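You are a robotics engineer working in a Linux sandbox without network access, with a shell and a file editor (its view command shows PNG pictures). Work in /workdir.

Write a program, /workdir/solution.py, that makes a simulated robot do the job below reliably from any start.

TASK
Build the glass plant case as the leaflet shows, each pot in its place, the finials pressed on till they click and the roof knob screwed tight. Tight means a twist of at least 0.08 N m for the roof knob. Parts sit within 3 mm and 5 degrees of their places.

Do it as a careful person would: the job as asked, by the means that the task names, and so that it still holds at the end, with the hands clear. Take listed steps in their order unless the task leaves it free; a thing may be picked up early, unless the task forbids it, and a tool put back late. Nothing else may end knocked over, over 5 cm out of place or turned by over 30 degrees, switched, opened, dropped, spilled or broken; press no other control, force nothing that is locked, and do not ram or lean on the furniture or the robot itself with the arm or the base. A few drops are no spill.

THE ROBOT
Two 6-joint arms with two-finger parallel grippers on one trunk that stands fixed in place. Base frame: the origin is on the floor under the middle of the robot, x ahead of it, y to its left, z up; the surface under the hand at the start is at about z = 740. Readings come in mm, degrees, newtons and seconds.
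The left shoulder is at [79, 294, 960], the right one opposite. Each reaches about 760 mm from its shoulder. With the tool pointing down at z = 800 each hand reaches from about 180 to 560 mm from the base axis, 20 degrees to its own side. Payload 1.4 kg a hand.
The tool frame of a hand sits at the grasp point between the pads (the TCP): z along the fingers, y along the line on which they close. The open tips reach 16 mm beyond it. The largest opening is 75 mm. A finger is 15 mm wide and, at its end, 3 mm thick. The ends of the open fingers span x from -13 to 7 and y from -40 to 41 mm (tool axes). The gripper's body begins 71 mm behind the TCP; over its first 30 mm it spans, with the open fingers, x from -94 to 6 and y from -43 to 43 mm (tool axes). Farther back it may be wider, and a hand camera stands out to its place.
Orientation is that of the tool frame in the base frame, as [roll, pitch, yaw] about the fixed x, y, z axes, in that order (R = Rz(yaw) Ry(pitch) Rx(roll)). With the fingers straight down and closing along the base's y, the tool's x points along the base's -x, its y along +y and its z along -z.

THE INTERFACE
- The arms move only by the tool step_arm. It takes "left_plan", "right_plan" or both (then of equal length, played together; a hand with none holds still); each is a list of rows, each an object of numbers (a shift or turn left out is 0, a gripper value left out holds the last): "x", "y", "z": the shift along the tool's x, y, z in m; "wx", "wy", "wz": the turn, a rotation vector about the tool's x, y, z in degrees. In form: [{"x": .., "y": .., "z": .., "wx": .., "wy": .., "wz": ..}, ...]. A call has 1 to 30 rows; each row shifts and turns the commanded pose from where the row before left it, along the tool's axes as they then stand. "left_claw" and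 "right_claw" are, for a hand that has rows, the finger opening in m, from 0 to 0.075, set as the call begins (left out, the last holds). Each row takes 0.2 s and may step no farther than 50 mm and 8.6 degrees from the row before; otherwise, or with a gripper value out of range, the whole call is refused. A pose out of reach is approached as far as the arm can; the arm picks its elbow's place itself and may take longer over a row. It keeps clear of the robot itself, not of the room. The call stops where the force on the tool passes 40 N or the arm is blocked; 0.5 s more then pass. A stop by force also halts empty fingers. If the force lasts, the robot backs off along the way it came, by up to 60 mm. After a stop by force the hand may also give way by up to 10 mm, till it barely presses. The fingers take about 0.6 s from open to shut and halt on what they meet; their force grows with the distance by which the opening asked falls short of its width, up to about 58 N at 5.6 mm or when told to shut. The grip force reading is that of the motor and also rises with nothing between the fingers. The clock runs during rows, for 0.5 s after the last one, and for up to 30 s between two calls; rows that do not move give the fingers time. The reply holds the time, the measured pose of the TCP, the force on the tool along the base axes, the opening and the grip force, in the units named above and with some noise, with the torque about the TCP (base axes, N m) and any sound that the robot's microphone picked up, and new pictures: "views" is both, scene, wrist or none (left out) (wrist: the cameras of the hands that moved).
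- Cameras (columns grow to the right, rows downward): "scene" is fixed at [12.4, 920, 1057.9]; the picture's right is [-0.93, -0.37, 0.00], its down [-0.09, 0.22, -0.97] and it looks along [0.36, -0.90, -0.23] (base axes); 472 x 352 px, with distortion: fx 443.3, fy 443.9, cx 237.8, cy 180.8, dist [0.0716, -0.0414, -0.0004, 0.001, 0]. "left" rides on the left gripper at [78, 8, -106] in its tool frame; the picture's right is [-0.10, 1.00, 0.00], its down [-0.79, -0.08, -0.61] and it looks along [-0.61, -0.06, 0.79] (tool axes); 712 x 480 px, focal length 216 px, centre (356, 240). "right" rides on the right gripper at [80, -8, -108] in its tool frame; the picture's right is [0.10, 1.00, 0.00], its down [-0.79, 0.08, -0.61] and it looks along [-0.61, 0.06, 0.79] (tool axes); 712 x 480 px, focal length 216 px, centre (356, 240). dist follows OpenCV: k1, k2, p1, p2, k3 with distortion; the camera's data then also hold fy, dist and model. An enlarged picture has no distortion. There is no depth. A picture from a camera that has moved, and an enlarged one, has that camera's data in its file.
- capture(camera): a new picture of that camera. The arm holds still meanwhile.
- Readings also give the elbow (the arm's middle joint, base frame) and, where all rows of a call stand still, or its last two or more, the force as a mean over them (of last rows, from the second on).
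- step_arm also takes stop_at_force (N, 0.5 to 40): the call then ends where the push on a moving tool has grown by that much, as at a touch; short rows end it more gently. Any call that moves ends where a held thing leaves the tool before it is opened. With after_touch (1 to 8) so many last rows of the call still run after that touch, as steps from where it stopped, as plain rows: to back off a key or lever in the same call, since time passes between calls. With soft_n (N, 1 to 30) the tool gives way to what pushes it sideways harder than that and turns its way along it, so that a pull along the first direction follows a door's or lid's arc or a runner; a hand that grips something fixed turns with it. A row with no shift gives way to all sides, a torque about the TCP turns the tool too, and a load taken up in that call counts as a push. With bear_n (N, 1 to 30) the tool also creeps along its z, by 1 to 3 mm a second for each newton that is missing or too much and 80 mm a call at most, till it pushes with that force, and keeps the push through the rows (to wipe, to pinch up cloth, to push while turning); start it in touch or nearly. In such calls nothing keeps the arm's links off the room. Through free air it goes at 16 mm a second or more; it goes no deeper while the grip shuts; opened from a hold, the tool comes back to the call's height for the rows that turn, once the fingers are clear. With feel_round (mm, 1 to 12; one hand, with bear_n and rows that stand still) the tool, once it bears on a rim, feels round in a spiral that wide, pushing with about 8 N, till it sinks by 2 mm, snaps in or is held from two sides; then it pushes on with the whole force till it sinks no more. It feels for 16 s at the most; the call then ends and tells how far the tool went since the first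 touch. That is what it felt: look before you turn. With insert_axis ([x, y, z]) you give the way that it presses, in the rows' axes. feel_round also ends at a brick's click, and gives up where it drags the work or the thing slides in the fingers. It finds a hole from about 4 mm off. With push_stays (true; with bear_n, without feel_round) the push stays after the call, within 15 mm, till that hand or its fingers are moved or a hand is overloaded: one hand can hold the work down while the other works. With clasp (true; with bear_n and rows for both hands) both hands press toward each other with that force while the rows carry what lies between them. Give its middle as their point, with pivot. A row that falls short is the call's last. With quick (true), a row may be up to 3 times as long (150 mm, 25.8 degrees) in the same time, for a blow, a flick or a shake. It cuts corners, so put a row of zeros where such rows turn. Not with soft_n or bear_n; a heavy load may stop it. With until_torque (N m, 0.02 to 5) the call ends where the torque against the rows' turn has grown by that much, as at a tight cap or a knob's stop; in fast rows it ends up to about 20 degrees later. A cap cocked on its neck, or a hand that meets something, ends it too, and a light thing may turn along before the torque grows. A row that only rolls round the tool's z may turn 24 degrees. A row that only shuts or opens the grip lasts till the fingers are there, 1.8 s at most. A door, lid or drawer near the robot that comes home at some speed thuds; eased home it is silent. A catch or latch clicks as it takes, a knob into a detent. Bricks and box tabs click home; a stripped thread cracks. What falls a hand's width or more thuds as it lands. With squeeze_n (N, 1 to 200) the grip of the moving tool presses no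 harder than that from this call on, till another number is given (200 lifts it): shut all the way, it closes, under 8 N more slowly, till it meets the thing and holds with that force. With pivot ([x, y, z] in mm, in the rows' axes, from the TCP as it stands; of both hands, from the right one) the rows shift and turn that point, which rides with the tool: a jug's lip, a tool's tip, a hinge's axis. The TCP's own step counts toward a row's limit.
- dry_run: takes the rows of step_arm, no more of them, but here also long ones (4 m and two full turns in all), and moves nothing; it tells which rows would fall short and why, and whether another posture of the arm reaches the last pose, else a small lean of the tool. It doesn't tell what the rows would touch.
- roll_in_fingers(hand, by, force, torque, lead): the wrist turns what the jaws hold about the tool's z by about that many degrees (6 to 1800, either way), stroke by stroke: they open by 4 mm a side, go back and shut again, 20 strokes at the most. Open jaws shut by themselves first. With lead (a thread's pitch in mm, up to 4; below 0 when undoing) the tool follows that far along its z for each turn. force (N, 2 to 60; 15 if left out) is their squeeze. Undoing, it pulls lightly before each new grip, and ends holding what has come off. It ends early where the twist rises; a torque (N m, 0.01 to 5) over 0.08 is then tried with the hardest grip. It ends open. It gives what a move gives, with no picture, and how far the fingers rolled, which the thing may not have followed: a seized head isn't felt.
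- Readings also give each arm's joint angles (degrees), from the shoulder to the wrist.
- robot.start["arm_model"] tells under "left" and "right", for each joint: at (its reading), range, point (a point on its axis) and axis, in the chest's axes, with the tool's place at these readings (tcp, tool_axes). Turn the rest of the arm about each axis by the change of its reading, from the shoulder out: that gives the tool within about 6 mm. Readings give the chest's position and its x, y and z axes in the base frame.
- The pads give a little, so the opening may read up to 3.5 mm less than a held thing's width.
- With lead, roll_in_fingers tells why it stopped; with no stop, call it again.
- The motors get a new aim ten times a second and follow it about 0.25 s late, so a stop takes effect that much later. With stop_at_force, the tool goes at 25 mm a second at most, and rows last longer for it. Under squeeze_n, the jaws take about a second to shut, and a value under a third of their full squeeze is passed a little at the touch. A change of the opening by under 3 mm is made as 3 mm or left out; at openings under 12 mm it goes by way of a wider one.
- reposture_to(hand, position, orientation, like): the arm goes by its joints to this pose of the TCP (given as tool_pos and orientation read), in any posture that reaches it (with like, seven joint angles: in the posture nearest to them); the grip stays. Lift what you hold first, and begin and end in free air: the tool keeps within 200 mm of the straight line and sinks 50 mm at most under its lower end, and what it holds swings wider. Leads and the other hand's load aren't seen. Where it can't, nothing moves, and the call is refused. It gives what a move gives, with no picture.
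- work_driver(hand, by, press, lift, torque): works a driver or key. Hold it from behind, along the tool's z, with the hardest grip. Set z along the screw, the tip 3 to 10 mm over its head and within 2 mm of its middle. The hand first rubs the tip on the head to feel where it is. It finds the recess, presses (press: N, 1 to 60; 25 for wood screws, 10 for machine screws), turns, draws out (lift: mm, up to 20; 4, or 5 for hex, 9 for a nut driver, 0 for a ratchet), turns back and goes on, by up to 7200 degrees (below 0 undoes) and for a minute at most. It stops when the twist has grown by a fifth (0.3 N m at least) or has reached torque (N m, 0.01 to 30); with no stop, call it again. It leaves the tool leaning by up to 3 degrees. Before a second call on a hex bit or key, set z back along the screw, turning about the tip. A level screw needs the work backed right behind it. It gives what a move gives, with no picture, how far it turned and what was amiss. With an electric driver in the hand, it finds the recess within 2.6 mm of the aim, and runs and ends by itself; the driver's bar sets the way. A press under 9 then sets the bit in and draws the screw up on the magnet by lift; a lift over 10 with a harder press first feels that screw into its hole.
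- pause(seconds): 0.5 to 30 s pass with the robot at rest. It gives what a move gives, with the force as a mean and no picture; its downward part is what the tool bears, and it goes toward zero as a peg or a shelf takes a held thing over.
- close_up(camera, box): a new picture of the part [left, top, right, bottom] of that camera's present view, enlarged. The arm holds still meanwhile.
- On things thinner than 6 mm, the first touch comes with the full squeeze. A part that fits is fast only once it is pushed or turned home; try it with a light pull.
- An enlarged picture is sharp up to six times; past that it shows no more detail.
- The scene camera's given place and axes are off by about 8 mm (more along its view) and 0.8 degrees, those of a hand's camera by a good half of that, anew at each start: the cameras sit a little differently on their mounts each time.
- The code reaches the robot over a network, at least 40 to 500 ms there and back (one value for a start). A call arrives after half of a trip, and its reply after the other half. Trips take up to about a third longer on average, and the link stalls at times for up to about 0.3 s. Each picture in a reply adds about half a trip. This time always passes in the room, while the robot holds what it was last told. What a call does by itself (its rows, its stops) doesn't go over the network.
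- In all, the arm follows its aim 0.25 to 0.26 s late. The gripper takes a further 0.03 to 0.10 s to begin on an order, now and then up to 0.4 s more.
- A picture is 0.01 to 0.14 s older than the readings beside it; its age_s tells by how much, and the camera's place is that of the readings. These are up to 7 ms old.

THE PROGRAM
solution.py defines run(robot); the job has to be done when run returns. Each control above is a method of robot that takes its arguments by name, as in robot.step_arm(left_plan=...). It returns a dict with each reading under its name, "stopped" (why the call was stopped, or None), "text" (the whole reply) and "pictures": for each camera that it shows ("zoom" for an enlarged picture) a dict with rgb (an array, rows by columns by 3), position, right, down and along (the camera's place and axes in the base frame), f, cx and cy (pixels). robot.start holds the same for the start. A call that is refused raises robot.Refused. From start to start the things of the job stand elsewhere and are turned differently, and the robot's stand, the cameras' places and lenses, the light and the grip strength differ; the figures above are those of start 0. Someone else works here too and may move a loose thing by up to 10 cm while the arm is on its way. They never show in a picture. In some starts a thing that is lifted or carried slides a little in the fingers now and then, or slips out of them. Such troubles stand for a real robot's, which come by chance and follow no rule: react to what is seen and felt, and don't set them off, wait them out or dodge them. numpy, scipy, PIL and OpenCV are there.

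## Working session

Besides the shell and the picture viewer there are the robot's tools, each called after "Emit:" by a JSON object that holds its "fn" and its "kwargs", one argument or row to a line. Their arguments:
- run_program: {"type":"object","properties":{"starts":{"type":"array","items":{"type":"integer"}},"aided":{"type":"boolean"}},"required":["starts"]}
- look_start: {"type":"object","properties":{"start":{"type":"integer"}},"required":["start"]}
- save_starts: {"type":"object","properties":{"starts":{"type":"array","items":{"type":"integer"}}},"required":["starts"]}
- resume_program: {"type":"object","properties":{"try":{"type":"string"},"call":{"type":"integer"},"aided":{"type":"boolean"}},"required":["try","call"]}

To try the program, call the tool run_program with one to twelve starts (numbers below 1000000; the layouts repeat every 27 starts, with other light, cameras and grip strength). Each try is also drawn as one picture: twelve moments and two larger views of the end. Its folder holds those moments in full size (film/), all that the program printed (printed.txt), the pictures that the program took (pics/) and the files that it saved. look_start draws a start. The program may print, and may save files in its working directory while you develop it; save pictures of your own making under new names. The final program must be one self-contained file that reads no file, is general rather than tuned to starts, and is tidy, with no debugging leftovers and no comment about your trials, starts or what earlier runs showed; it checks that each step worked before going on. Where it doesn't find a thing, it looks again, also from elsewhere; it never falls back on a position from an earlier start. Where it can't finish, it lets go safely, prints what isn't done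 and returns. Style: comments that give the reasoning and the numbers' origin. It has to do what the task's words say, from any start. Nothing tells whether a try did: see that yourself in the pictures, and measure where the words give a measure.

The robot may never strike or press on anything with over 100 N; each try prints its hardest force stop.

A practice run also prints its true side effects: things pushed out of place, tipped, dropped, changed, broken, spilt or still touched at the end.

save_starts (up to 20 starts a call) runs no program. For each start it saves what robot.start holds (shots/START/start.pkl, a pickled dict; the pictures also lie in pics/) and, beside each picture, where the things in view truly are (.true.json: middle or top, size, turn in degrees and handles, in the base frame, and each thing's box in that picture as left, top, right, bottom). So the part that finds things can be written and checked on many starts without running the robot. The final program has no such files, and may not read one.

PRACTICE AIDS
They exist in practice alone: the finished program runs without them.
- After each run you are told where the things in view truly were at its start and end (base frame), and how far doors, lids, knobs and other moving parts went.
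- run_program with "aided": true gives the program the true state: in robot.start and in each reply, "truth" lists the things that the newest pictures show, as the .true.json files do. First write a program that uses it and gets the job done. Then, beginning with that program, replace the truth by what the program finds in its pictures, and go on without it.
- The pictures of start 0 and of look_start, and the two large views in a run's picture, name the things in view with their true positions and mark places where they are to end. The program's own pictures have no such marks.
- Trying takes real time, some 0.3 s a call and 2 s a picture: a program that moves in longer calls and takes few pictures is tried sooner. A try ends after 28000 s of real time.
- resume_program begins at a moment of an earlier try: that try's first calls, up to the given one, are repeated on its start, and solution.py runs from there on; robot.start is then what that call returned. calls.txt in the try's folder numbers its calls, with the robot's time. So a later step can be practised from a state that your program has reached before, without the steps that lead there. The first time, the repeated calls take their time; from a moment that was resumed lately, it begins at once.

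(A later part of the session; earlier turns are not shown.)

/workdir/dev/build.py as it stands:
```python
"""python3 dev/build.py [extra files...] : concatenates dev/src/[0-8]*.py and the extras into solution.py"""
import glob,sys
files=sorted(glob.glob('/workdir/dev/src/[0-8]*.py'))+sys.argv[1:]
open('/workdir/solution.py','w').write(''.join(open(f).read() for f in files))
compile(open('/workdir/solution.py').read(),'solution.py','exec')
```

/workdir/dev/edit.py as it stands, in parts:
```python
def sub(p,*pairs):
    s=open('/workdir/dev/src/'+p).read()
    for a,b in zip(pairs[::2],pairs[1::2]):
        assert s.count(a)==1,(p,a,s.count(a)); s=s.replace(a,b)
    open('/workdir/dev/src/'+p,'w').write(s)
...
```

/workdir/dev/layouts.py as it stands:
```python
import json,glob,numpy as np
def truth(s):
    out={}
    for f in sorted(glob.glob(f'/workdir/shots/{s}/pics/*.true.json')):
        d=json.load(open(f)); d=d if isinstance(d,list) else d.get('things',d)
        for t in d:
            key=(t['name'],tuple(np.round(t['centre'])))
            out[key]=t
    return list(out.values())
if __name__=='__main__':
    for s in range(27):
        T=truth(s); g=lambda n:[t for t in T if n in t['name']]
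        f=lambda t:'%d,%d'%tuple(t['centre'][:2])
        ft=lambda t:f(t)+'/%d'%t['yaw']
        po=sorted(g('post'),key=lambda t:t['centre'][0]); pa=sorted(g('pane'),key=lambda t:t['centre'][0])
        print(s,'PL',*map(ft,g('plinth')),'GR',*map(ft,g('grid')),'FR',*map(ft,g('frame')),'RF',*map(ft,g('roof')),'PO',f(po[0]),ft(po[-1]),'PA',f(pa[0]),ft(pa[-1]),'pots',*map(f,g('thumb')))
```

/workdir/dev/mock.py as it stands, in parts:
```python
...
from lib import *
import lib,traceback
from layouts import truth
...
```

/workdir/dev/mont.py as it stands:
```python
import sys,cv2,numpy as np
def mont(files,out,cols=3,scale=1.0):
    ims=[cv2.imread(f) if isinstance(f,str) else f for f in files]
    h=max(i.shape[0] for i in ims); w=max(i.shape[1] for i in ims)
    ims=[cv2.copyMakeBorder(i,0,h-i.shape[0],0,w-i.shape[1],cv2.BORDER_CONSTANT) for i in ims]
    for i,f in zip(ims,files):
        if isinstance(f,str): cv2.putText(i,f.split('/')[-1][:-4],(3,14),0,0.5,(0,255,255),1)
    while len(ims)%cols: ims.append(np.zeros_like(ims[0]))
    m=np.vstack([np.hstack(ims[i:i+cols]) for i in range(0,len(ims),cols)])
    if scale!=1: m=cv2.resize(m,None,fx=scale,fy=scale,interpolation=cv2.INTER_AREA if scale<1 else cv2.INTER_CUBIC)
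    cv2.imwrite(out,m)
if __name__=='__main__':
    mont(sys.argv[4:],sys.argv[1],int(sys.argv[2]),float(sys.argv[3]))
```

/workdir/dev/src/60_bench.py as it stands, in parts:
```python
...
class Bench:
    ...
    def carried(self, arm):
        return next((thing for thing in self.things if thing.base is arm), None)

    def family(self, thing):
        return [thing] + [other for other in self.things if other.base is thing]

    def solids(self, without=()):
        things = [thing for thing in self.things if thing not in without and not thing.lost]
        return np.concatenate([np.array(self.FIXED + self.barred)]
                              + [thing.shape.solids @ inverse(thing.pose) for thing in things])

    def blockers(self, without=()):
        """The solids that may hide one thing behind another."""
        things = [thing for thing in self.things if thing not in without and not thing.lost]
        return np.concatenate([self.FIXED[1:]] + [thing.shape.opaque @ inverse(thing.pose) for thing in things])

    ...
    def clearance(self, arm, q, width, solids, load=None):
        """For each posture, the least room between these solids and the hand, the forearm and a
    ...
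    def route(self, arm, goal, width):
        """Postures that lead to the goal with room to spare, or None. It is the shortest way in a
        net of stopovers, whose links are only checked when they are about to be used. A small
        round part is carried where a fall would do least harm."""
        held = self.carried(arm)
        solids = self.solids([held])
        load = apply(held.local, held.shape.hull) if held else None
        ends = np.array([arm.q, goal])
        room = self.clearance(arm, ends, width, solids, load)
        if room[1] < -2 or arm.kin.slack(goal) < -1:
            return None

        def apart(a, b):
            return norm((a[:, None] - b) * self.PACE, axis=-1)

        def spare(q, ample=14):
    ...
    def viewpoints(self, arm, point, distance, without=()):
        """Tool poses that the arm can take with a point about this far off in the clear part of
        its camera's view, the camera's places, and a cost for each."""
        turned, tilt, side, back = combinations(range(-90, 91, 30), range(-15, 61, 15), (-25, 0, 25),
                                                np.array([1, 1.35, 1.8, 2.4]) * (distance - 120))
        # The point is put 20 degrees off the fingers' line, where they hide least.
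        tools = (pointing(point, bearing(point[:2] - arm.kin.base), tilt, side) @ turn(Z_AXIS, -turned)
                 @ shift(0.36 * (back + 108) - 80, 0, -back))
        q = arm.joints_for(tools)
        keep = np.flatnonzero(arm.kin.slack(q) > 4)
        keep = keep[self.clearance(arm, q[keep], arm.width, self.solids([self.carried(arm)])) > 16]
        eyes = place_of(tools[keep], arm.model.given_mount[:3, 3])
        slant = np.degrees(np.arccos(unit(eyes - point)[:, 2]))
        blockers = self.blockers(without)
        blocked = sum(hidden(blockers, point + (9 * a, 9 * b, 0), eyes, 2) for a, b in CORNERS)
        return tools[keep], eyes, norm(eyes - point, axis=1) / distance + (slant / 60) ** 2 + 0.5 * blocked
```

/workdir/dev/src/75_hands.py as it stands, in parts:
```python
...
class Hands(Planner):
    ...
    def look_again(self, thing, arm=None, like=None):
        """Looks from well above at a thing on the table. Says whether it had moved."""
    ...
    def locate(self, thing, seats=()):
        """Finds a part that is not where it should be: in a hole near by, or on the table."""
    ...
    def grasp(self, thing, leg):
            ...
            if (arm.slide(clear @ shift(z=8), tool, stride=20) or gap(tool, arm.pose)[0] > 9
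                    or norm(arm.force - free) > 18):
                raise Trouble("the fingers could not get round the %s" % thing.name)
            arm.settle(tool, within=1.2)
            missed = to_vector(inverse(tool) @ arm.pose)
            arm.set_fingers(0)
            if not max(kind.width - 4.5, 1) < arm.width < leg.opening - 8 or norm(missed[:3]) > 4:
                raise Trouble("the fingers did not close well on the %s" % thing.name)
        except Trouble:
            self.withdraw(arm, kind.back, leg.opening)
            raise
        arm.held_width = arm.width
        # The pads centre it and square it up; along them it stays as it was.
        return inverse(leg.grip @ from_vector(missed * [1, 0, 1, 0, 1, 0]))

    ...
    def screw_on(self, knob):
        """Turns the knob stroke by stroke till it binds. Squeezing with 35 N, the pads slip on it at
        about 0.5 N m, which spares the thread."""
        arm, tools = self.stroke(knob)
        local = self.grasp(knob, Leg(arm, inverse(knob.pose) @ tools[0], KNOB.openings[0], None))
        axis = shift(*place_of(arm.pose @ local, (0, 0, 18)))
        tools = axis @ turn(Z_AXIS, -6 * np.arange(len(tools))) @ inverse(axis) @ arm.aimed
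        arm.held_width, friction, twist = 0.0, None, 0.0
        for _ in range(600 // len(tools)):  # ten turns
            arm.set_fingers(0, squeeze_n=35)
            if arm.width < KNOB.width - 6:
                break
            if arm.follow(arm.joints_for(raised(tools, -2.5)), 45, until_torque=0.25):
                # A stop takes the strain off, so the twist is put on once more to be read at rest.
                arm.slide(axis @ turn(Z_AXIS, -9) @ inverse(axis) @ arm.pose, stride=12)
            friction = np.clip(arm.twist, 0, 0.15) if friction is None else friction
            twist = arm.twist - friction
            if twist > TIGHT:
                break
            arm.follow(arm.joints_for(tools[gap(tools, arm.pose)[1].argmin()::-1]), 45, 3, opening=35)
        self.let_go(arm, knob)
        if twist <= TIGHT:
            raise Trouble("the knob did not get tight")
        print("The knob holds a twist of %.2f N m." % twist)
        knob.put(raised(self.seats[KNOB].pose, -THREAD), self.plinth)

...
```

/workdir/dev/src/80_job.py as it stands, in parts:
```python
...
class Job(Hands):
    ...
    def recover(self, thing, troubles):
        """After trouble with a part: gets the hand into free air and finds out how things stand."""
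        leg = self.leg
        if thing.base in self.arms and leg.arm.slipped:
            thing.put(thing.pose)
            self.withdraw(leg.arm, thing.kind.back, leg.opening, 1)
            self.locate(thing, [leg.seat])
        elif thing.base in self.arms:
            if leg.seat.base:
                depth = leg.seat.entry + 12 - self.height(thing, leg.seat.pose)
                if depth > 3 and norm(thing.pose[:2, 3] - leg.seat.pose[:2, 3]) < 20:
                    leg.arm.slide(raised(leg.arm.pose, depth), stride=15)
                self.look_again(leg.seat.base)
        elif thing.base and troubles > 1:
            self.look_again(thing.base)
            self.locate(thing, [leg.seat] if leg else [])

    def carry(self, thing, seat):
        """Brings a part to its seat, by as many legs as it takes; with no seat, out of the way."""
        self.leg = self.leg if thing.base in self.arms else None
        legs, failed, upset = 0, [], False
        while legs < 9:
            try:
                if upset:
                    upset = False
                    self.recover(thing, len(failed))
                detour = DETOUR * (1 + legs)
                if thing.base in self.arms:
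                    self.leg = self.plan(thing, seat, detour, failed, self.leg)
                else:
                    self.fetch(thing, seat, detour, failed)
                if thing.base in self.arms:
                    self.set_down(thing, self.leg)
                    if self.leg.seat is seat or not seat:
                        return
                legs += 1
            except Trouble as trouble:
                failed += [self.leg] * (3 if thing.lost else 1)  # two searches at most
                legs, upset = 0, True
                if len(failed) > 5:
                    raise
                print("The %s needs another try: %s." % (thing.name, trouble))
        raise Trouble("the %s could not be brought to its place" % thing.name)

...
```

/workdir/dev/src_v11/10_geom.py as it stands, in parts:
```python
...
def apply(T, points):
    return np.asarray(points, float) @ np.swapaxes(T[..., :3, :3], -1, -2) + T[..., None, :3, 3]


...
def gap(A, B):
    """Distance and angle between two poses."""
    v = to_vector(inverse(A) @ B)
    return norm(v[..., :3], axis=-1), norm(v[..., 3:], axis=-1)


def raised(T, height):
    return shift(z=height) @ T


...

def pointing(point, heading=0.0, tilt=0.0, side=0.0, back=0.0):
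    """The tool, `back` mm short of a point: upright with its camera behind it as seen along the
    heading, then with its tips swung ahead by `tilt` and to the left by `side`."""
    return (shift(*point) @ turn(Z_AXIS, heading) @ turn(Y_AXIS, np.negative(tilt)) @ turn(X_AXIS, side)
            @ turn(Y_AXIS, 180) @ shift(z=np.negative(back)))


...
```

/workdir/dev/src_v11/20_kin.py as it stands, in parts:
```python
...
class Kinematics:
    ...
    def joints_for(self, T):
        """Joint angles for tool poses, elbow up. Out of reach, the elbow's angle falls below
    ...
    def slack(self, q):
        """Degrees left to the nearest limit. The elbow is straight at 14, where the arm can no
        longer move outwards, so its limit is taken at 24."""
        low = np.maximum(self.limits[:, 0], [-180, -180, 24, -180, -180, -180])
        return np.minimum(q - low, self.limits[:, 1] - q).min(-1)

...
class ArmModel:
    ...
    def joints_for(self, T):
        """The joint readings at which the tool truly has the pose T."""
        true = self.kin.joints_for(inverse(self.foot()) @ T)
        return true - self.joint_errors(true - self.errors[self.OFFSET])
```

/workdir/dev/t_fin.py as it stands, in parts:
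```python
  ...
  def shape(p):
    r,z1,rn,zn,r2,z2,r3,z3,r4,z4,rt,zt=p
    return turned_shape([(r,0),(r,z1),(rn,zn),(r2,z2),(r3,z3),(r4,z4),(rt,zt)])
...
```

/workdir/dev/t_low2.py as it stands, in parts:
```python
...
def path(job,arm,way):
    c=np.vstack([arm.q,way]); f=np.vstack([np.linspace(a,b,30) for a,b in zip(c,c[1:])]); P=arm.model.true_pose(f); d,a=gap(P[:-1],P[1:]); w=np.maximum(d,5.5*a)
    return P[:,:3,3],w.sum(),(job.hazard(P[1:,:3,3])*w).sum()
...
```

```bash
cd /workdir/dev && cat > /tmp/e.py <<'E'
from edit import *
sub('75_hands.py','''        arm.held_width, friction, twist = 0.0, None, 0.0
        for _ in range(600 // len(tools)):  # ten turns
''','''        # The command lies a little off the plan, and a stroke that met a joint's limit would end there.
        room = arm.kin.slack(arm.joints_for(np.array([tools, raised(tools, -2.5)]))).min(0)
        tools = tools[longest_run(room > min(1.5, np.median(room) - 0.1))]

        def reached():
            return gap(tools, arm.pose)[1].argmin()

        arm.held_width, friction, twist = 0.0, None, 0.0
        for _ in range(600 // len(tools)):  # ten turns
''','''raised(tools, -2.5)), 45, until_torque=0.25):''','''raised(tools[reached():], -2.5)), 45, until_torque=0.25):''',
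'''tools[gap(tools, arm.pose)[1].argmin()::-1]''','''tools[reached()::-1]''')
sub('10_geom.py','''def pointing(point,''','''def longest_run(flags):
    """The slice of the longest unbroken row of true flags."""
    bounds = np.flatnonzero(np.diff(np.r_[0, flags, 0])).reshape(-1, 2)
    return slice(*bounds[np.diff(bounds).argmax()])


def pointing(point,''')
sub('80_job.py','''            except Trouble:
                if last_chance:
                    raise
''','''            except Trouble as trouble:
                if last_chance:
                    raise
                print("The knob needs another try: %s." % trouble)
''','''            except Trouble:
                self.look_again(self.plinth)
                self.locate(finial, [pin])
''','''            except Trouble as trouble:
                print("The finial needs another push: %s." % trouble)
                self.look_again(self.plinth)
                self.locate(finial, [pin])
''')
E
PYTHONPATH=. python3 /tmp/e.py; sed -i 's/^import lib,traceback/import lib,traceback; lib.print=lambda *a:None/' mock.py; cat > /tmp/t.py <<'E'
from lib import *
for f in ([1,1,0,1,1,1,0],[1,1,1],[0,1],[1,0,0]): print(longest_run(np.array(f,bool)))
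E
cp /tmp/t.py t_run.py; ./py t_run.py; (timeout 570 ./allmock.sh bad=0.04 seed=7 | grep -v "^  " | cut -c1-210)
```

```text
slice(np.int64(3), np.int64(6), None)
slice(np.int64(0), np.int64(3), None)
slice(np.int64(1), np.int64(2), None)
slice(np.int64(0), np.int64(1), None)
0 OK | sim 1095 pics 141 cpu 34 site [360.  43.] 4 rack 85 drags plin | gri1 pot5 pos5 pan5 fra1 fin7 roo1 kno1
2 OK | sim 1174 pics 144 cpu 35 site [343. 109.] 89 rack 7 drags plin pane pane | fra2 pot8 gri1 pos4 pan4 fin5 roo1 kno1
4 OK | sim 1257 pics 157 cpu 43 site [368. 104.] 171 rack 6 drags plin pane pane | pot5 gri1 pos5 kno4 pan4 fra1 fin6 fin~1 roo1
6 OK | sim 1350 pics 162 cpu 45 site [419.  40.] -168 rack 0 drags plin | fra2 kno2 pot10 gri1 pos5 pan4 fin8 roo2
8 OK | sim 1193 pics 171 cpu 39 site [345. -43.] 2 rack 2 drags plin | gri3 pot5 pos4 pan4 fra2 fin11 roo1 kno2
10 OK | sim 1128 pics 143 cpu 35 site [346.  94.] 173 rack 5 drags | gri1 pot6 pos4 pan4 fra1 fin8 roo1 kno3
12 OK | sim 1183 pics 151 cpu 29 site [426.  89.] 112 rack 5 drags plin pane pane | gri1 pot7 pos4 pan4 fra1 fin8 roo2 kno1
14 OK | sim 1264 pics 162 cpu 39 site [359.  85.] 86 rack 6 drags plin pane pane | gri1 pot6 pos5 pan4 fra1 fin8 roo1 kno2
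16 OK | sim 1185 pics 153 cpu 26 site [364. -21.] -89 rack 10 drags pane pane pane | gri1 pot4 pos5 pan7 fra1 fin8 roo1 kno1
18 OK | sim 1208 pics 157 cpu 32 site [394.  91.] -2 rack 2 drags plin | pot7 gri1 pos5 pan4 fra1 fin8 roo1 kno2
20 OK | sim 1108 pics 142 cpu 27 site [337. -38.] -179 rack 1 drags plin | gri1 pot4 pos4 pan4 fra1 fin7 roo1 kno1
22 OK | sim 1046 pics 131 cpu 24 site [378. 134.] -93 rack 2 drags | gri1 pot5 pos4 pan4 fra1 fin6 roo2 kno1
24 FAIL 22 no free way for the right arm | holds roof at [347.  35. 985.] -> [297. -29. 944.] slack 33 rooms [19. -4.] (np.float64(64.17500098293222), 'finial') (np.float64(20.994520025900968), 'finial') | sim 
26 OK | sim 1206 pics 150 cpu 34 site [378. 110.] 84 rack 4 drags plin pane pane | pot7 gri1 pos4 pan4 fra1 fin9 roo1 kno1
1 OK | sim 1204 pics 149 cpu 45 site [361.  85.] 98 rack 11 drags plin pane pane | kno2 pot5 gri1 pos4 pan4 fra1 fin8 roo2
3 OK | sim 1181 pics 156 cpu 29 site [330.  -4.] 88 rack 3 drags | gri1 pot6 pos5 pan4 fra1 fin8 roo1 kno1
5 OK | sim 1206 pics 157 cpu 41 site [366. 138.] 87 rack 102 drags plin pane pane pane | fra2 kno2 pot5 gri1 pos4 pan5 fin8 roo1
7 OK | sim 1214 pics 159 cpu 44 site [424.  79.] -167 rack 8 drags plin plin pane pane pane | gri1 pot6 pos4 pan4 fra1 fin6 roo1 kno3
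9 OK | sim 1277 pics 167 cpu 42 site [416.  58.] 92 rack 9 drags plin pane pane | pot7 gri1 pos4 pan5 fra1 fin9 roo2 kno2
11 OK | sim 1141 pics 139 cpu 32 site [295.  69.] 119 rack 5 drags | pot5 gri1 fin7 pos4 pan4 fra1 roo2 kno1
13 OK | sim 1290 pics 165 cpu 45 site [383.  64.] 10 rack 10 drags plin pane pane | pot7 gri1 pos4 pan6 fra1 fin12 roo1 kno1
15 OK | sim 1196 pics 154 cpu 30 site [ 416. -106.] 84 rack 92 drags pane pane pane pane | gri1 pot5 pos4 pan5 fra1 fin6 fin~1 roo1 kno2
17 OK | sim 1072 pics 135 cpu 22 site [360.  43.] -101 rack 5 drags | gri1 pot4 pos4 pan6 fra2 fin6 roo1 kno1
19 OK | sim 1186 pics 160 cpu 30 site [329.  39.] 78 rack 10 drags plin pane pane | gri1 pot4 pos4 pan6 fra1 fin8 fin~1 roo1 kno1
21 OK | sim 1203 pics 152 cpu 33 site [429.  66.] -162 rack 4 drags plin pane pane | kno2 gri1 pot6 pos7 pan4 fra1 fin6 roo1
23 OK | sim 1187 pics 149 cpu 39 site [379.  11.] 90 rack 5 drags plin plin | kno2 pot6 gri1 pos5 pan4 fra1 fin7 roo1
25 OK | sim 1185 pics 151 cpu 31 site [386. 148.] -90 rack 2 drags | gri1 pot4 pos5 pan4 fra2 fin10 roo2 kno1
```

```bash
cd /workdir/dev && ./py mock.py v bad=0.04 seed=7 24 > /tmp/v.txt 2>&1; sed -n '/STEP 22/,$p' /tmp/v.txt | cut -c1-220 | head -50
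```

```text
STEP 22 the roof 950
 leg roof right from [ 572. -200.  807.] lean 30 to [347.  35. 944.] lean 30 plinth
   ## TROUBLE (made up) not seen
   ## TROUBLE no free way for the right arm
   ## TROUBLE no free way for the right arm
   ## TROUBLE no free way for the right arm
   ## TROUBLE no free way for the right arm
   ## TROUBLE no free way for the right arm
24 FAIL 22 no free way for the right arm | holds roof at [347.  35. 985.] -> [297. -29. 944.] slack 33 rooms [19. -4.] (np.float64(64.17500098293222), 'finial') (np.float64(20.994520025900968), 'finial') | sim 966 pics 1
```

```bash
cd /workdir/dev && cat > /tmp/e.py <<'E'
from edit import *
sub('60_bench.py','''    def family(self, thing):
''','''    def load(self, arm):
        """Points in the tool frame that outline what the hand holds."""
        held = self.carried(arm)
        return apply(held.local, held.shape.hull) if held else None

    def family(self, thing):
''','''        solids = self.solids([held])
        load = apply(held.local, held.shape.hull) if held else None
''','''        solids, load = self.solids([held]), self.load(arm)
''','''        keep = keep[self.clearance(arm, q[keep], arm.width, self.solids([self.carried(arm)])) > 16]
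''','''        keep = keep[self.clearance(arm, q[keep], arm.width, self.solids([self.carried(arm)]), self.load(arm)) > 16]
''','''        blockers = self.blockers(without)
        blocked''','''        blockers = self.blockers([*without, self.carried(arm)])
        blocked''')
sub('80_job.py','''                self.look_again(leg.seat.base)
''','''                with contextlib.suppress(Trouble):  # the seat is looked at again from close by in any case
                    self.look_again(leg.seat.base)
''')
E
PYTHONPATH=. python3 /tmp/e.py; ./py mock.py bad=0.04 seed=7 24 | cut -c1-200; (timeout 540 ./allmock.sh bad=0.07 seed=8 | grep -v "^  " | grep -v " OK " | cut -c1-260); grep -c " OK " /tmp/ma.txt /tmp/mb.txt
```

```text
24 OK | sim 1213 pics 160 cpu 35 site [354.  38.] -80 rack 6 drags plin | gri1 pot5 pos6 pan4 fra1 fin9 roo1 kno1
/tmp/ma.txt:12
/tmp/mb.txt:9
```

```bash
cd /workdir/dev && pkill -f mock.py; cat /tmp/ma.txt /tmp/mb.txt | grep -v "^  " | grep -v " OK " | cut -c1-300; grep -h "^  " /tmp/ma.txt /tmp/mb.txt | cut -c1-200 | head -30; cd /workdir; python3 dev/build.py; awk 'length>120' solution.py; rm -rf dev/src_v12; cp -r dev/src dev/src_v12
```

```text
16 FAIL 22 no hand can carry the roof @[203.  55.] HERE 48 in reach, 0 free; l g22 sl12:-1 finial l g23 sl4:-4 finial r g9 sl45:-4 fix1 THERE 30 in reach, 30 free; l g4 sl29:43 finial r g4 sl28:43 finial r g3 sl12:42 finial | sim 922 pics 141 cpu 26 site [366. -14.] -89 rack 10 drags pane pane | gri
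3 FAIL 22 no hand can carry the roof @[184.  28.] HERE 47 in reach, 0 free; l g10 sl2:-16 fix1 l g8 sl43:-16 pane r g8 sl42:-16 pane THERE 32 in reach, 32 free; l g4 sl31:43 finial r g3 sl21:42 finial l g3 sl14:42 finial | sim 1009 pics 166 cpu 41 site [329.  -9.] 88 rack 4 drags | gri1 pot10 pos8 p
13 CRASH 17 )
TypeError: Value after * must be an iterable, not float
 | sim 644 pics 105 cpu 16 site [394.  67.] 8 rack 6 drags plin pane pane | pot8 gri1 pos5 pan4 fra1
15 FAIL 21 no hand can carry the finial @[ 735. -447.] HERE 2 in reach, 0 free; r g2 sl4:-12 post stand r g48 sl11:-12 post stand THERE 700 in reach, 186 free; r g55 sl8:6 frame r g55 sl28:5 frame r g54 sl10:5 frame | sim 1014 pics 159 cpu 95 site [ 415. -107.] 84 rack 2 drags pane pane pane pane pa
      6:room left -8 blue pot [310.  59. 788.]
      14:room left -4 post [434. 352. 819.] ; 14:room left -4 post [434. 352. 848.] ; 23:TROUBLE no free way for the left arm
                                                                       ~~~~^^
  File "/workdir/dev/src/80_job.py", line 102, in carry
    self.fetch(thing, seat, detour, failed)
    ~~~~~~~~~~^^^^^^^^^^^^^^^^^^^^^^^^^^^^^
  File "/workdir/dev/src/80_job.py", line 69, in fetch
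    self.take(thing, leg)
    ~~~~~~~~~^^^^^^^^^^^^
  File "/workdir/dev/mock.py", line 107, in take
    super().take(t,l)
    ~~~~~~~~~~~~^^^^^
  File "/workdir/dev/src/75_hands.py", line 118, in take
    local = self.grasp(thing, leg)
  File "/workdir/dev/src/75_hands.py", line 89, in grasp
    tool = (self.see([thing], [view], doubt) if self.can_show(view, thing) else thing.pose) @ leg.grip
            ~~~~~~~~^^^^^^^^^^^^^^^^^^^^^^^^
  File "/workdir/dev/mock.py", line 79, in see
    return super().see(things,*a,**k)
           ~~~~~~~~~~~^^^^^^^^^^^^^^^
```

```bash
cd /workdir/dev && grep -A60 -B45 "13 CRASH" /tmp/mb.txt | tail -75 | grep -v "~~\|\^\^" | cut -c1-200 | tail -42
```

```text
1 OK | sim 1342 pics 182 cpu 39 site [388.  89.] 93 rack 0 drags plin pane pane | kno3 pot5 gri1 pos8 pan4 fra2 fin8 roo1
3 FAIL 22 no hand can carry the roof @[184.  28.] HERE 47 in reach, 0 free; l g10 sl2:-16 fix1 l g8 sl43:-16 pane r g8 sl42:-16 pane THERE 32 in reach, 32 free; l g4 sl31:43 finial r g3 sl21:42 finial
5 OK | sim 1262 pics 161 cpu 45 site [373. 162.] 88 rack 6 drags plin pane pane pane | fra2 pot7 gri1 pos5 pan4 fin8 fin~1 roo1 kno1
7 OK | sim 1230 pics 167 cpu 28 site [391.  36.] -174 rack 12 drags plin pane pane pane | gri1 pot6 pos6 pan5 fra1 fin7 roo1 kno1
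9 OK | sim 1425 pics 185 cpu 40 site [388.  14.] 90 rack 3 drags plin pane fram pane | pot6 gri1 roo2 fra3 fin10 pos4 pan4 kno2
11 OK | sim 1325 pics 188 cpu 55 site [294.  63.] 119 rack 4 drags | pot12 gri1 fin~1 fin10 pos4 pan6 fra1 roo3 kno1
13 CRASH 17 )
  File "/workdir/dev/src/80_job.py", line 102, in carry
    self.fetch(thing, seat, detour, failed)
  File "/workdir/dev/src/80_job.py", line 69, in fetch
    self.take(thing, leg)
  File "/workdir/dev/mock.py", line 107, in take
    super().take(t,l)
  File "/workdir/dev/src/75_hands.py", line 118, in take
    local = self.grasp(thing, leg)
  File "/workdir/dev/src/75_hands.py", line 89, in grasp
    tool = (self.see([thing], [view], doubt) if self.can_show(view, thing) else thing.pose) @ leg.grip
  File "/workdir/dev/mock.py", line 79, in see
    return super().see(things,*a,**k)
TypeError: Value after * must be an iterable, not float
 | sim 644 pics 105 cpu 16 site [394.  67.] 8 rack 6 drags plin pane pane | pot8 gri1 pos5 pan4 fra1
15 FAIL 21 no hand can carry the finial @[ 735. -447.] HERE 2 in reach, 0 free; r g2 sl4:-12 post stand r g48 sl11:-12 post stand THERE 700 in reach, 186 free; r g55 sl8:6 frame r g55 sl28:5 frame r g
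17 OK | sim 1123 pics 153 cpu 28 site [359.  43.] -101 rack 53 drags | gri1 pot5 pos4 pan7 fra1 fin8 roo1 kno1
19 OK | sim 1205 pics 155 cpu 40 site [327.  46.] 81 rack 3 drags plin pane pane | gri1 pot5 kno3 pos4 pan4 fra1 fin8 roo1
21 OK | sim 1368 pics 195 cpu 48 site [444.  74.] -167 rack 1 drags plin plin pane pane pane pane | gri1 pot5 pos5 pan6 fra1 fin8 fin~2 roo1 kno1
23 OK | sim 1270 pics 180 cpu 49 site [386.  -1.] 86 rack 4 drags plin plin | pot7 gri1 pos7 pan4 fra2 fin8 roo1 kno1
```

Emit:
{"fn": "run_program", "kwargs": {
  "starts": [146,138,151,152,153,154,155,156]
}}

```text
start 146: the program ran to its end; ended at 1182 s after 717 calls; force stops 0; side effects: none; picture: runs/068_start146/film.png
truly, at the start (base frame, mm): case plinth middle [296.0, 63.0, 752.0], turned -63.0 degrees; pot grid middle [210.0, 346.0, 758.0], turned 103.0 degrees; orange thumb pot middle [326.0, 366.0, 773.0], turned -33.0 degrees; blue thumb pot middle [428.0, 447.0, 773.0], turned -81.0 degrees; yellow thumb pot middle [354.0, 477.0, 773.0], turned -178.0 degrees; white thumb pot middle [256.0, 478.0, 773.0], turned -42.0 degrees; corner post middle [474.0, -234.0, 819.0], turned -100.0 degrees; corner post middle [520.0, -242.0, 819.0], turned -100.0 degrees; corner post middle [565.0, -251.0, 819.0], turned -100.0 degrees; corner post middle [610.0, -259.0, 819.0], turned -100.0 degrees; short pane middle [404.0, 293.0, 799.0], turned -90.0 degrees; short pane middle [440.0, 293.0, 799.0], turned -90.0 degrees; long pane middle [476.0, 293.0, 799.0], turned -90.0 degrees; long pane middle [512.0, 293.0, 799.0], turned -90.0 degrees; top frame middle [338.0, -184.0, 745.0], turned 106.0 degrees; glazed roof middle [516.0, -20.0, 775.0], turned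 70.0 degrees
truly, at the end (base frame, mm): case plinth middle [297.0, 64.0, 752.0], turned -63.0 degrees; pot grid middle [297.0, 63.0, 764.0], turned 117.0 degrees; orange thumb pot middle [299.0, 106.0, 779.0], turned 178.0 degrees; blue thumb pot middle [333.0, 42.0, 779.0], turned 161.0 degrees; yellow thumb pot middle [261.0, 86.0, 779.0], turned -146.0 degrees; white thumb pot middle [293.0, 21.0, 779.0], turned -156.0 degrees; corner post middle [309.0, 160.0, 821.0], turned -63.0 degrees; corner post middle [211.0, 109.0, 821.0], turned 27.0 degrees; corner post middle [382.0, 18.0, 821.0], turned -63.0 degrees; corner post middle [284.0, -33.0, 821.0], turned -62.0 degrees; short pane middle [261.0, 135.0, 818.0], turned 27.0 degrees; short pane middle [334.0, -7.0, 818.0], turned 27.0 degrees; long pane middle [247.0, 39.0, 818.0], turned -63.0 degrees; long pane middle [346.0, 88.0, 818.0], turned -63.0 degrees; top frame middle [296.0, 64.0, 879.0], turned 117.0 degrees; glazed roof middle [296.0, 64.0, 912.0], turned 116.0 degrees
The knob holds a twist of 0.39 N m.
The case is built.

start 138: the program ran to its end; ended at 1359 s after 693 calls; force stops 0; side effects: none; picture: runs/068_start138/film.png
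truly, at the start (base frame, mm): case plinth middle [337.0, 0.0, 752.0], turned -90.0 degrees; pot grid middle [256.0, 202.0, 758.0], turned 117.0 degrees; orange thumb pot middle [266.0, 353.0, 773.0], turned -4.0 degrees; blue thumb pot middle [333.0, 416.0, 773.0], turned -17.0 degrees; yellow thumb pot middle [218.0, 415.0, 773.0], turned -28.0 degrees; white thumb pot middle [439.0, 394.0, 773.0], turned 33.0 degrees; corner post middle [454.0, -349.0, 819.0], turned -102.0 degrees; corner post middle [499.0, -358.0, 819.0], turned -102.0 degrees; corner post middle [544.0, -368.0, 819.0], turned -102.0 degrees; corner post middle [589.0, -377.0, 819.0], turned -102.0 degrees; short pane middle [401.0, 241.0, 799.0], turned -96.0 degrees; short pane middle [437.0, 237.0, 799.0], turned -96.0 degrees; long pane middle [473.0, 234.0, 799.0], turned -96.0 degrees; long pane middle [509.0, 230.0, 799.0], turned -96.0 degrees; top frame middle [266.0, -230.0, 745.0], turned -94.0 degrees; glazed roof middle [432.0, -225.0, 775.0], turned -90.0 degrees
truly, at the end (base frame, mm): case plinth middle [337.0, 0.0, 752.0], turned -90.0 degrees; pot grid middle [337.0, -1.0, 764.0], turned 90.0 degrees; orange thumb pot middle [358.0, 34.0, 779.0], turned 86.0 degrees; blue thumb pot middle [359.0, -36.0, 779.0], turned -139.0 degrees; yellow thumb pot middle [315.0, 37.0, 779.0], turned -15.0 degrees; white thumb pot middle [316.0, -36.0, 779.0], turned -137.0 degrees; corner post middle [392.0, 80.0, 821.0], turned 0.0 degrees; corner post middle [282.0, 80.0, 821.0], turned 0.0 degrees; corner post middle [392.0, -80.0, 821.0], turned -90.0 degrees; corner post middle [282.0, -80.0, 821.0], turned -90.0 degrees; short pane middle [338.0, 80.0, 818.0], turned 0.0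 degrees; short pane middle [337.0, -80.0, 818.0], turned 0.0 degrees; long pane middle [282.0, -1.0, 818.0], turned -90.0 degrees; long pane middle [392.0, -1.0, 818.0], turned -90.0 degrees; top frame middle [337.0, 0.0, 879.0], turned 89.0 degrees; glazed roof middle [337.0, -1.0, 912.0], turned -91.0 degrees
The post needs another try: the fingers could not get round the post.
The knob holds a twist of 0.43 N m.
The case is built.

start 151: the program ran to its end; ended at 1330 s after 749 calls; force stops 0; side effects: none; picture: runs/068_start151/film.png
truly, at the start (base frame, mm): case plinth middle [365.0, -16.0, 752.0], turned -89.0 degrees; pot grid middle [243.0, 233.0, 758.0], turned 50.0 degrees; orange thumb pot middle [466.0, 451.0, 773.0], turned 154.0 degrees; blue thumb pot middle [337.0, 400.0, 773.0], turned 71.0 degrees; yellow thumb pot middle [421.0, 382.0, 773.0], turned -56.0 degrees; white thumb pot middle [212.0, 429.0, 773.0], turned 74.0 degrees; corner post middle [276.0, -426.0, 819.0], turned -76.0 degrees; corner post middle [321.0, -415.0, 819.0], turned -76.0 degrees; corner post middle [365.0, -404.0, 819.0], turned -76.0 degrees; corner post middle [410.0, -393.0, 819.0], turned -76.0 degrees; short pane middle [363.0, 202.0, 799.0], turned -95.0 degrees; short pane middle [399.0, 199.0, 799.0], turned -95.0 degrees; long pane middle [435.0, 196.0, 799.0], turned -95.0 degrees; long pane middle [471.0, 193.0, 799.0], turned -95.0 degrees; top frame middle [271.0, -243.0, 745.0], turned -90.0 degrees; glazed roof middle [526.0, -112.0, 775.0], turned 87.0 degrees
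truly, at the end (base frame, mm): case plinth middle [365.0, -16.0, 752.0], turned -89.0 degrees; pot grid middle [365.0, -17.0, 764.0], turned 91.0 degrees; orange thumb pot middle [385.0, 20.0, 779.0], turned 86.0 degrees; blue thumb pot middle [387.0, -52.0, 779.0], turned 75.0 degrees; yellow thumb pot middle [343.0, 18.0, 779.0], turned -48.0 degrees; white thumb pot middle [343.0, -53.0, 779.0], turned -85.0 degrees; corner post middle [418.0, 65.0, 821.0], turned -89.0 degrees; corner post middle [308.0, 63.0, 821.0], turned 1.0 degrees; corner post middle [312.0, -97.0, 821.0], turned -89.0 degrees; short pane middle [364.0, 64.0, 818.0], turned 1.0 degrees; short pane middle [367.0, -96.0, 818.0], turned 1.0 degrees; long pane middle [310.0, -16.0, 818.0], turned -89.0 degrees; long pane middle [420.0, -14.0, 818.0], turned -89.0 degrees; top frame middle [365.0, -16.0, 879.0], turned 91.0 degrees; glazed roof middle [365.0, -15.0, 912.0], turned 90.0 degrees; finial middle [418.0, 65.0, 899.0], turned -141.0 degrees
The finial needs another try: the right hand lost its load.
The knob needs another try: the fingers could not get round the knob.
The knob holds a twist of 0.24 N m.
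The case is built.

start 152: the program ran to its end; ended at 1145 s after 688 calls; force stops 0; side effects: none; picture: runs/068_start152/film.png
truly, at the start (base frame, mm): case plinth middle [360.0, 42.0, 752.0], turned -101.0 degrees; pot grid middle [264.0, 245.0, 758.0], turned -87.0 degrees; orange thumb pot middle [221.0, 121.0, 773.0], turned 92.0 degrees; blue thumb pot middle [584.0, 462.0, 773.0], turned 129.0 degrees; yellow thumb pot middle [380.0, 324.0, 773.0], turned 175.0 degrees; white thumb pot middle [290.0, 390.0, 773.0], turned -100.0 degrees; corner post middle [465.0, -279.0, 819.0], turned -87.0 degrees; corner post middle [511.0, -276.0, 819.0], turned -87.0 degrees; corner post middle [557.0, -274.0, 819.0], turned -87.0 degrees; corner post middle [603.0, -272.0, 819.0], turned -87.0 degrees; short pane middle [446.0, 328.0, 799.0], turned -95.0 degrees; short pane middle [482.0, 325.0, 799.0], turned -95.0 degrees; long pane middle [518.0, 321.0, 799.0], turned -95.0 degrees; long pane middle [553.0, 318.0, 799.0], turned -95.0 degrees; top frame middle [345.0, -227.0, 745.0], turned -91.0 degrees; glazed roof middle [539.0, -137.0, 775.0], turned 91.0 degrees
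truly, at the end (base frame, mm): case plinth middle [360.0, 42.0, 752.0], turned -101.0 degrees; pot grid middle [361.0, 41.0, 764.0], turned -100.0 degrees; orange thumb pot middle [389.0, 74.0, 779.0], turned -66.0 degrees; blue thumb pot middle [376.0, 2.0, 779.0], turned 61.0 degrees; yellow thumb pot middle [347.0, 80.0, 779.0], turned 165.0 degrees; white thumb pot middle [332.0, 11.0, 779.0], turned 62.0 degrees; corner post middle [429.0, 111.0, 821.0], turned -11.0 degrees; corner post middle [321.0, 131.0, 821.0], turned -11.0 degrees; corner post middle [399.0, -47.0, 821.0], turned -11.0 degrees; corner post middle [291.0, -26.0, 821.0], turned -11.0 degrees; short pane middle [376.0, 121.0, 818.0], turned 169.0 degrees; short pane middle [346.0, -37.0, 818.0], turned 169.0 degrees; long pane middle [306.0, 53.0, 818.0], turned 79.0 degrees; long pane middle [415.0, 33.0, 818.0], turned 79.0 degrees; top frame middle [360.0, 42.0, 879.0], turned -101.0 degrees; glazed roof middle [360.0, 43.0, 912.0], turned 78.0 degrees
The finial needs another try: the right hand lost its load.
The knob holds a twist of 0.43 N m.
The case is built.

start 153: the program ran to its end; ended at 1252 s after 692 calls; force stops 0; side effects: none; picture: runs/068_start153/film.png
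truly, at the start (base frame, mm): case plinth middle [450.0, 93.0, 752.0], turned -1.0 degrees; pot grid middle [309.0, 262.0, 758.0], turned -172.0 degrees; orange thumb pot middle [295.0, 124.0, 773.0], turned 101.0 degrees; blue thumb pot middle [292.0, 365.0, 773.0], turned -22.0 degrees; yellow thumb pot middle [355.0, 475.0, 773.0], turned 75.0 degrees; white thumb pot middle [527.0, 491.0, 773.0], turned -156.0 degrees; corner post middle [322.0, -319.0, 819.0], turned -97.0 degrees; corner post middle [368.0, -325.0, 819.0], turned -97.0 degrees; corner post middle [414.0, -330.0, 819.0], turned -97.0 degrees; corner post middle [459.0, -336.0, 819.0], turned -97.0 degrees; short pane middle [433.0, 301.0, 799.0], turned -95.0 degrees; short pane middle [469.0, 298.0, 799.0], turned -95.0 degrees; long pane middle [505.0, 294.0, 799.0], turned -95.0 degrees; long pane middle [541.0, 291.0, 799.0], turned -95.0 degrees; top frame middle [324.0, -104.0, 745.0], turned -98.0 degrees; glazed roof middle [485.0, -154.0, 775.0], turned -79.0 degrees
truly, at the end (base frame, mm): case plinth middle [378.0, 74.0, 752.0], turned -2.0 degrees; pot grid middle [378.0, 75.0, 764.0], turned 178.0 degrees; orange thumb pot middle [344.0, 99.0, 779.0], turned 103.0 degrees; blue thumb pot middle [414.0, 95.0, 779.0], turned 7.0 degrees; yellow thumb pot middle [342.0, 54.0, 779.0], turned 0.0 degrees; white thumb pot middle [414.0, 51.0, 779.0], turned -138.0 degrees; corner post middle [460.0, 126.0, 821.0], turned -2.0 degrees; corner post middle [456.0, 16.0, 821.0], turned -93.0 degrees; corner post middle [300.0, 133.0, 821.0], turned -2.0 degrees; corner post middle [296.0, 23.0, 821.0], turned -2.0 degrees; short pane middle [298.0, 79.0, 818.0], turned 87.0 degrees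; short pane middle [458.0, 70.0, 818.0], turned 87.0 degrees; long pane middle [381.0, 129.0, 818.0], turned 177.0 degrees; long pane middle [376.0, 19.0, 818.0], turned 177.0 degrees; top frame middle [378.0, 74.0, 879.0], turned 177.0 degrees; glazed roof middle [378.0, 74.0, 913.0], turned -4.0 degrees
The knob holds a twist of 0.36 N m.
The case is built.

start 154: the program ran to its end; ended at 1217 s after 748 calls; force stops 0; side effects: none; picture: runs/068_start154/film.png
truly, at the start (base frame, mm): case plinth middle [376.0, 65.0, 752.0], turned 69.0 degrees; pot grid middle [325.0, 307.0, 758.0], turned 54.0 degrees; orange thumb pot middle [484.0, 446.0, 773.0], turned -93.0 degrees; blue thumb pot middle [392.0, 434.0, 773.0], turned -45.0 degrees; yellow thumb pot middle [578.0, 50.0, 773.0], turned 88.0 degrees; white thumb pot middle [203.0, 398.0, 773.0], turned -136.0 degrees; corner post middle [484.0, -322.0, 819.0], turned -90.0 degrees; corner post middle [530.0, -322.0, 819.0], turned -90.0 degrees; corner post middle [576.0, -322.0, 819.0], turned -90.0 degrees; corner post middle [622.0, -321.0, 819.0], turned -90.0 degrees; short pane middle [451.0, 295.0, 799.0], turned -90.0 degrees; short pane middle [487.0, 295.0, 799.0], turned -90.0 degrees; long pane middle [523.0, 295.0, 799.0], turned -90.0 degrees; long pane middle [559.0, 295.0, 799.0], turned -90.0 degrees; top frame middle [313.0, -223.0, 745.0], turned -106.0 degrees; glazed roof middle [499.0, -189.0, 775.0], turned -87.0 degrees
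truly, at the end (base frame, mm): case plinth middle [329.0, 33.0, 752.0], turned 83.0 degrees; pot grid middle [331.0, 34.0, 764.0], turned 83.0 degrees; orange thumb pot middle [356.0, 66.0, 779.0], turned -157.0 degrees; blue thumb pot middle [347.0, -4.0, 779.0], turned 101.0 degrees; yellow thumb pot middle [314.0, 71.0, 779.0], turned 68.0 degrees; white thumb pot middle [306.0, 1.0, 779.0], turned 84.0 degrees; corner post middle [394.0, 106.0, 821.0], turned -7.0 degrees; corner post middle [285.0, 120.0, 821.0], turned -7.0 degrees; corner post middle [374.0, -53.0, 821.0], turned -8.0 degrees; corner post middle [265.0, -39.0, 821.0], turned -7.0 degrees; short pane middle [340.0, 113.0, 818.0], turned 172.0 degrees; short pane middle [320.0, -46.0, 818.0], turned 172.0 degrees; long pane middle [275.0, 41.0, 818.0], turned 82.0 degrees; long pane middle [384.0, 27.0, 818.0], turned -97.0 degrees; top frame middle [329.0, 34.0, 879.0], turned -98.0 degrees; glazed roof middle [329.0, 34.0, 913.0], turned -98.0 degrees
The knob holds a twist of 0.41 N m.
The case is built.

start 155: the program ran to its end; ended at 1361 s after 758 calls; force stops 0; side effects: none; picture: runs/068_start155/film.png
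truly, at the start (base frame, mm): case plinth middle [357.0, -69.0, 752.0], turned -168.0 degrees; pot grid middle [273.0, 131.0, 758.0], turned -89.0 degrees; orange thumb pot middle [190.0, 199.0, 773.0], turned -98.0 degrees; blue thumb pot middle [295.0, 290.0, 773.0], turned -7.0 degrees; yellow thumb pot middle [540.0, 81.0, 773.0], turned 177.0 degrees; white thumb pot middle [382.0, 428.0, 773.0], turned 46.0 degrees; corner post middle [385.0, -392.0, 819.0], turned -104.0 degrees; corner post middle [430.0, -403.0, 819.0], turned -104.0 degrees; corner post middle [474.0, -414.0, 819.0], turned -104.0 degrees; short pane middle [374.0, 222.0, 799.0], turned -92.0 degrees; short pane middle [410.0, 221.0, 799.0], turned -92.0 degrees; long pane middle [446.0, 220.0, 799.0], turned -92.0 degrees; long pane middle [482.0, 219.0, 799.0], turned -92.0 degrees; top frame middle [252.0, -272.0, 745.0], turned -92.0 degrees; glazed roof middle [474.0, -257.0, 775.0], turned 11.0 degrees; finial middle [275.0, -457.0, 747.0], turned -18.0 degrees
truly, at the end (base frame, mm): case plinth middle [329.0, -36.0, 752.0], turned 179.0 degrees; pot grid middle [329.0, -37.0, 764.0], turned 180.0 degrees; orange thumb pot middle [295.0, -14.0, 779.0], turned 155.0 degrees; blue thumb pot middle [365.0, -15.0, 779.0], turned -39.0 degrees; yellow thumb pot middle [293.0, -58.0, 779.0], turned 58.0 degrees; white thumb pot middle [365.0, -58.0, 779.0], turned -107.0 degrees; corner post middle [410.0, 18.0, 821.0], turned -91.0 degrees; corner post middle [409.0, -92.0, 821.0], turned -91.0 degrees; corner post middle [250.0, 20.0, 821.0], turned -1.0 degrees; short pane middle [249.0, -34.0, 818.0], turned -91.0 degrees; short pane middle [409.0, -36.0, 818.0], turned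 -91.0 degrees; long pane middle [331.0, 19.0, 818.0], turned -1.0 degrees; long pane middle [329.0, -91.0, 818.0], turned -1.0 degrees; top frame middle [329.0, -36.0, 879.0], turned -1.0 degrees; glazed roof middle [329.0, -36.0, 913.0], turned -2.0 degrees; finial middle [249.0, -90.0, 899.0], turned 122.0 degrees
The pane needs another try: the pane is not where it was expected.
The finial needs another try: the fingers could not get round the finial.
The knob holds a twist of 0.42 N m.
The case is built.

start 156: the program ran to its end; ended at 1537 s after 893 calls; force stops 0; side effects: none; picture: runs/068_start156/film.png
truly, at the start (base frame, mm): case plinth middle [516.0, 116.0, 752.0], turned -174.0 degrees; pot grid middle [329.0, 233.0, 758.0], turned -83.0 degrees; orange thumb pot middle [305.0, 455.0, 773.0], turned 23.0 degrees; blue thumb pot middle [443.0, 417.0, 773.0], turned -42.0 degrees; yellow thumb pot middle [429.0, 303.0, 773.0], turned -105.0 degrees; white thumb pot middle [680.0, 407.0, 773.0], turned 42.0 degrees; corner post middle [522.0, -321.0, 819.0], turned -68.0 degrees; corner post middle [565.0, -304.0, 819.0], turned -68.0 degrees; corner post middle [607.0, -286.0, 819.0], turned -68.0 degrees; corner post middle [650.0, -269.0, 819.0], turned -68.0 degrees; short pane middle [506.0, 335.0, 799.0], turned -87.0 degrees; short pane middle [542.0, 337.0, 799.0], turned -87.0 degrees; long pane middle [578.0, 339.0, 799.0], turned -87.0 degrees; long pane middle [614.0, 341.0, 799.0], turned -87.0 degrees; top frame middle [387.0, -145.0, 745.0], turned 94.0 degrees; glazed roof middle [580.0, -73.0, 775.0], turned -140.0 degrees
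truly, at the end (base frame, mm): case plinth middle [427.0, 57.0, 752.0], turned -162.0 degrees; pot grid middle [427.0, 58.0, 764.0], turned -162.0 degrees; orange thumb pot middle [467.0, 48.0, 779.0], turned -30.0 degrees; blue thumb pot middle [400.0, 26.0, 779.0], turned 87.0 degrees; yellow thumb pot middle [455.0, 88.0, 779.0], turned 67.0 degrees; white thumb pot middle [386.0, 68.0, 779.0], turned -134.0 degrees; corner post middle [486.0, 134.0, 821.0], turned -72.0 degrees; corner post middle [520.0, 29.0, 821.0], turned -72.0 degrees; corner post middle [334.0, 85.0, 821.0], turned -72.0 degrees; corner post middle [367.0, -20.0, 821.0], turned -72.0 degrees; short pane middle [350.0, 32.0, 818.0], turned 107.0 degrees; short pane middle [503.0, 81.0, 818.0], turned -73.0 degrees; long pane middle [411.0, 110.0, 818.0], turned 17.0 degrees; long pane middle [444.0, 5.0, 818.0], turned -163.0 degrees; top frame middle [427.0, 57.0, 879.0], turned 17.0 degrees; glazed roof middle [426.0, 57.0, 912.0], turned -164.0 degrees
The finial needs another try: the frame is not where it was expected.
The finial needs another try: the frame is not where it was expected.
The finial needs another try: the frame is not where it was expected.
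The finial needs another try: the frame is not where it was expected.
The finial needs another try: the frame is not where it was expected.
The knob needs another try: the fingers could not get round the knob.
The knob holds a twist of 0.46 N m.
The case is built.
```

```bash
cd /workdir && cat > dev/strokes.py <<'E'
import sys,glob
for d in sorted(glob.glob('/workdir/runs/%s_*'%sys.argv[1])):
    L=[l.split() for l in open(d+'/calls.txt')]; t=[float(l[1]) for l in L]
    k=max(i for i,l in enumerate(L) if 'close_up' in l); dt=[round(t[i]-t[i-1],1) for i in range(k+1,len(L))]
    print(d[-12:],len(dt),'calls',sum(x>3.4 for x in dt)//2,'strokes',dt[-12:] if len(sys.argv)<3 or sys.argv[2] not in d else dt)
E
python3 dev/strokes.py 068 151; python3 - <<'E'
import glob,os
for s in (156,):
    L=[l.split() for l in open(f'/workdir/runs/068_start{s}/calls.txt')]
    print(''.join('c' if 'close_up' in l else '.' for l in L[500:]))
    print([os.path.basename(f)[:-9] for f in sorted(glob.glob(f'/workdir/runs/068_start{s}/pics/*.png'),key=lambda f:int(os.path.basename(f).split('_')[0]))][-85:])
E
```

```text
068_start138 53 calls 14 strokes [1.5, 5.2, 5.9, 1.5, 5.1, 6.0, 1.5, 3.7, 2.3, 1.6, 2.5, 4.1]
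068_start146 49 calls 13 strokes [1.2, 4.8, 6.0, 1.3, 4.8, 6.5, 1.2, 2.7, 2.0, 1.2, 2.2, 3.5]
068_start151 56 calls 15 strokes [1.4, 1.1, 1.6, 1.3, 1.1, 1.0, 4.7, 5.3, 1.5, 4.6, 5.4, 1.3, 4.5, 5.4, 1.5, 4.6, 5.1, 1.6, 4.5, 5.3, 1.4, 4.5, 5.4, 1.5, 4.6, 5.3, 1.4, 4.5, 5.4, 1.5, 4.5, 5.4, 1.3, 4.6, 5.3, 1.4, 4.5, 5.4, 1.5, 4.6, 5.3, 1.4, 4.5, 5.4, 1.3, 4.6, 5.3, 1.4, 4.5, 5.3, 1.8, 2.3, 2.2, 1.4, 2.3, 4.1]
068_start152 48 calls 13 strokes [1.4, 4.8, 5.6, 1.2, 4.9, 5.4, 1.2, 3.4, 2.0, 1.2, 2.8, 3.6]
068_start153 48 calls 14 strokes [1.3, 4.9, 5.5, 1.6, 4.9, 5.8, 1.3, 4.1, 2.2, 1.4, 2.3, 3.6]
068_start154 48 calls 13 strokes [1.1, 4.8, 5.5, 1.3, 4.7, 5.6, 1.3, 3.3, 2.0, 1.1, 2.2, 3.5]
068_start155 47 calls 13 strokes [1.6, 5.0, 5.7, 1.3, 5.0, 5.8, 1.3, 2.4, 2.2, 1.3, 2.4, 4.6]
068_start156 52 calls 14 strokes [1.3, 4.7, 5.4, 1.3, 5.1, 5.3, 1.5, 1.6, 2.1, 1.3, 2.3, 3.7]
...c.c.c...............cc.cc...........c..............c................c.c.....c.....c.c....cc............c.....................c...................c.c....cc.cc.c.cc.c.cc.c.cc.c.cc.c.c......c.c...........cc.cc.cc...........c............c.c.c.....c......c.c......cc.......c..........c.c.....cccc.........c..c.c.....cc........cc....c.....c.c.c....................................................
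['490', '492', '499', '502', '503', '525', '529', '531', '537', '538', '539', '540', '551', '553', '555', '572', '573', '575', '576', '589', '604', '622', '624', '630', '636', '638', '643', '644', '658', '680', '701', '703', '708', '709', '711', '712', '714', '716', '717', '720', '722', '723', '725', '727', '728', '730', '732', '733', '735', '737', '745', '747', '759', '760', '762', '763', '765', '766', '778', '792', '794', '796', '802', '809', '811', '818', '819', '828', '839', '841', '847', '848', '849', '850', '860', '864', '866', '872', '873', '882', '883', '888', '894', '896', '898']
```

```bash
cd /workdir/dev && python3 mont.py /tmp/m.png 4 0.56 $(for n in 708 709 711 712 714 716 717 722 723 732 733 735 737 759 760 763; do echo ../runs/068_start156/pics/${n}_zoom.png; done)
```

```text
(no output)
```

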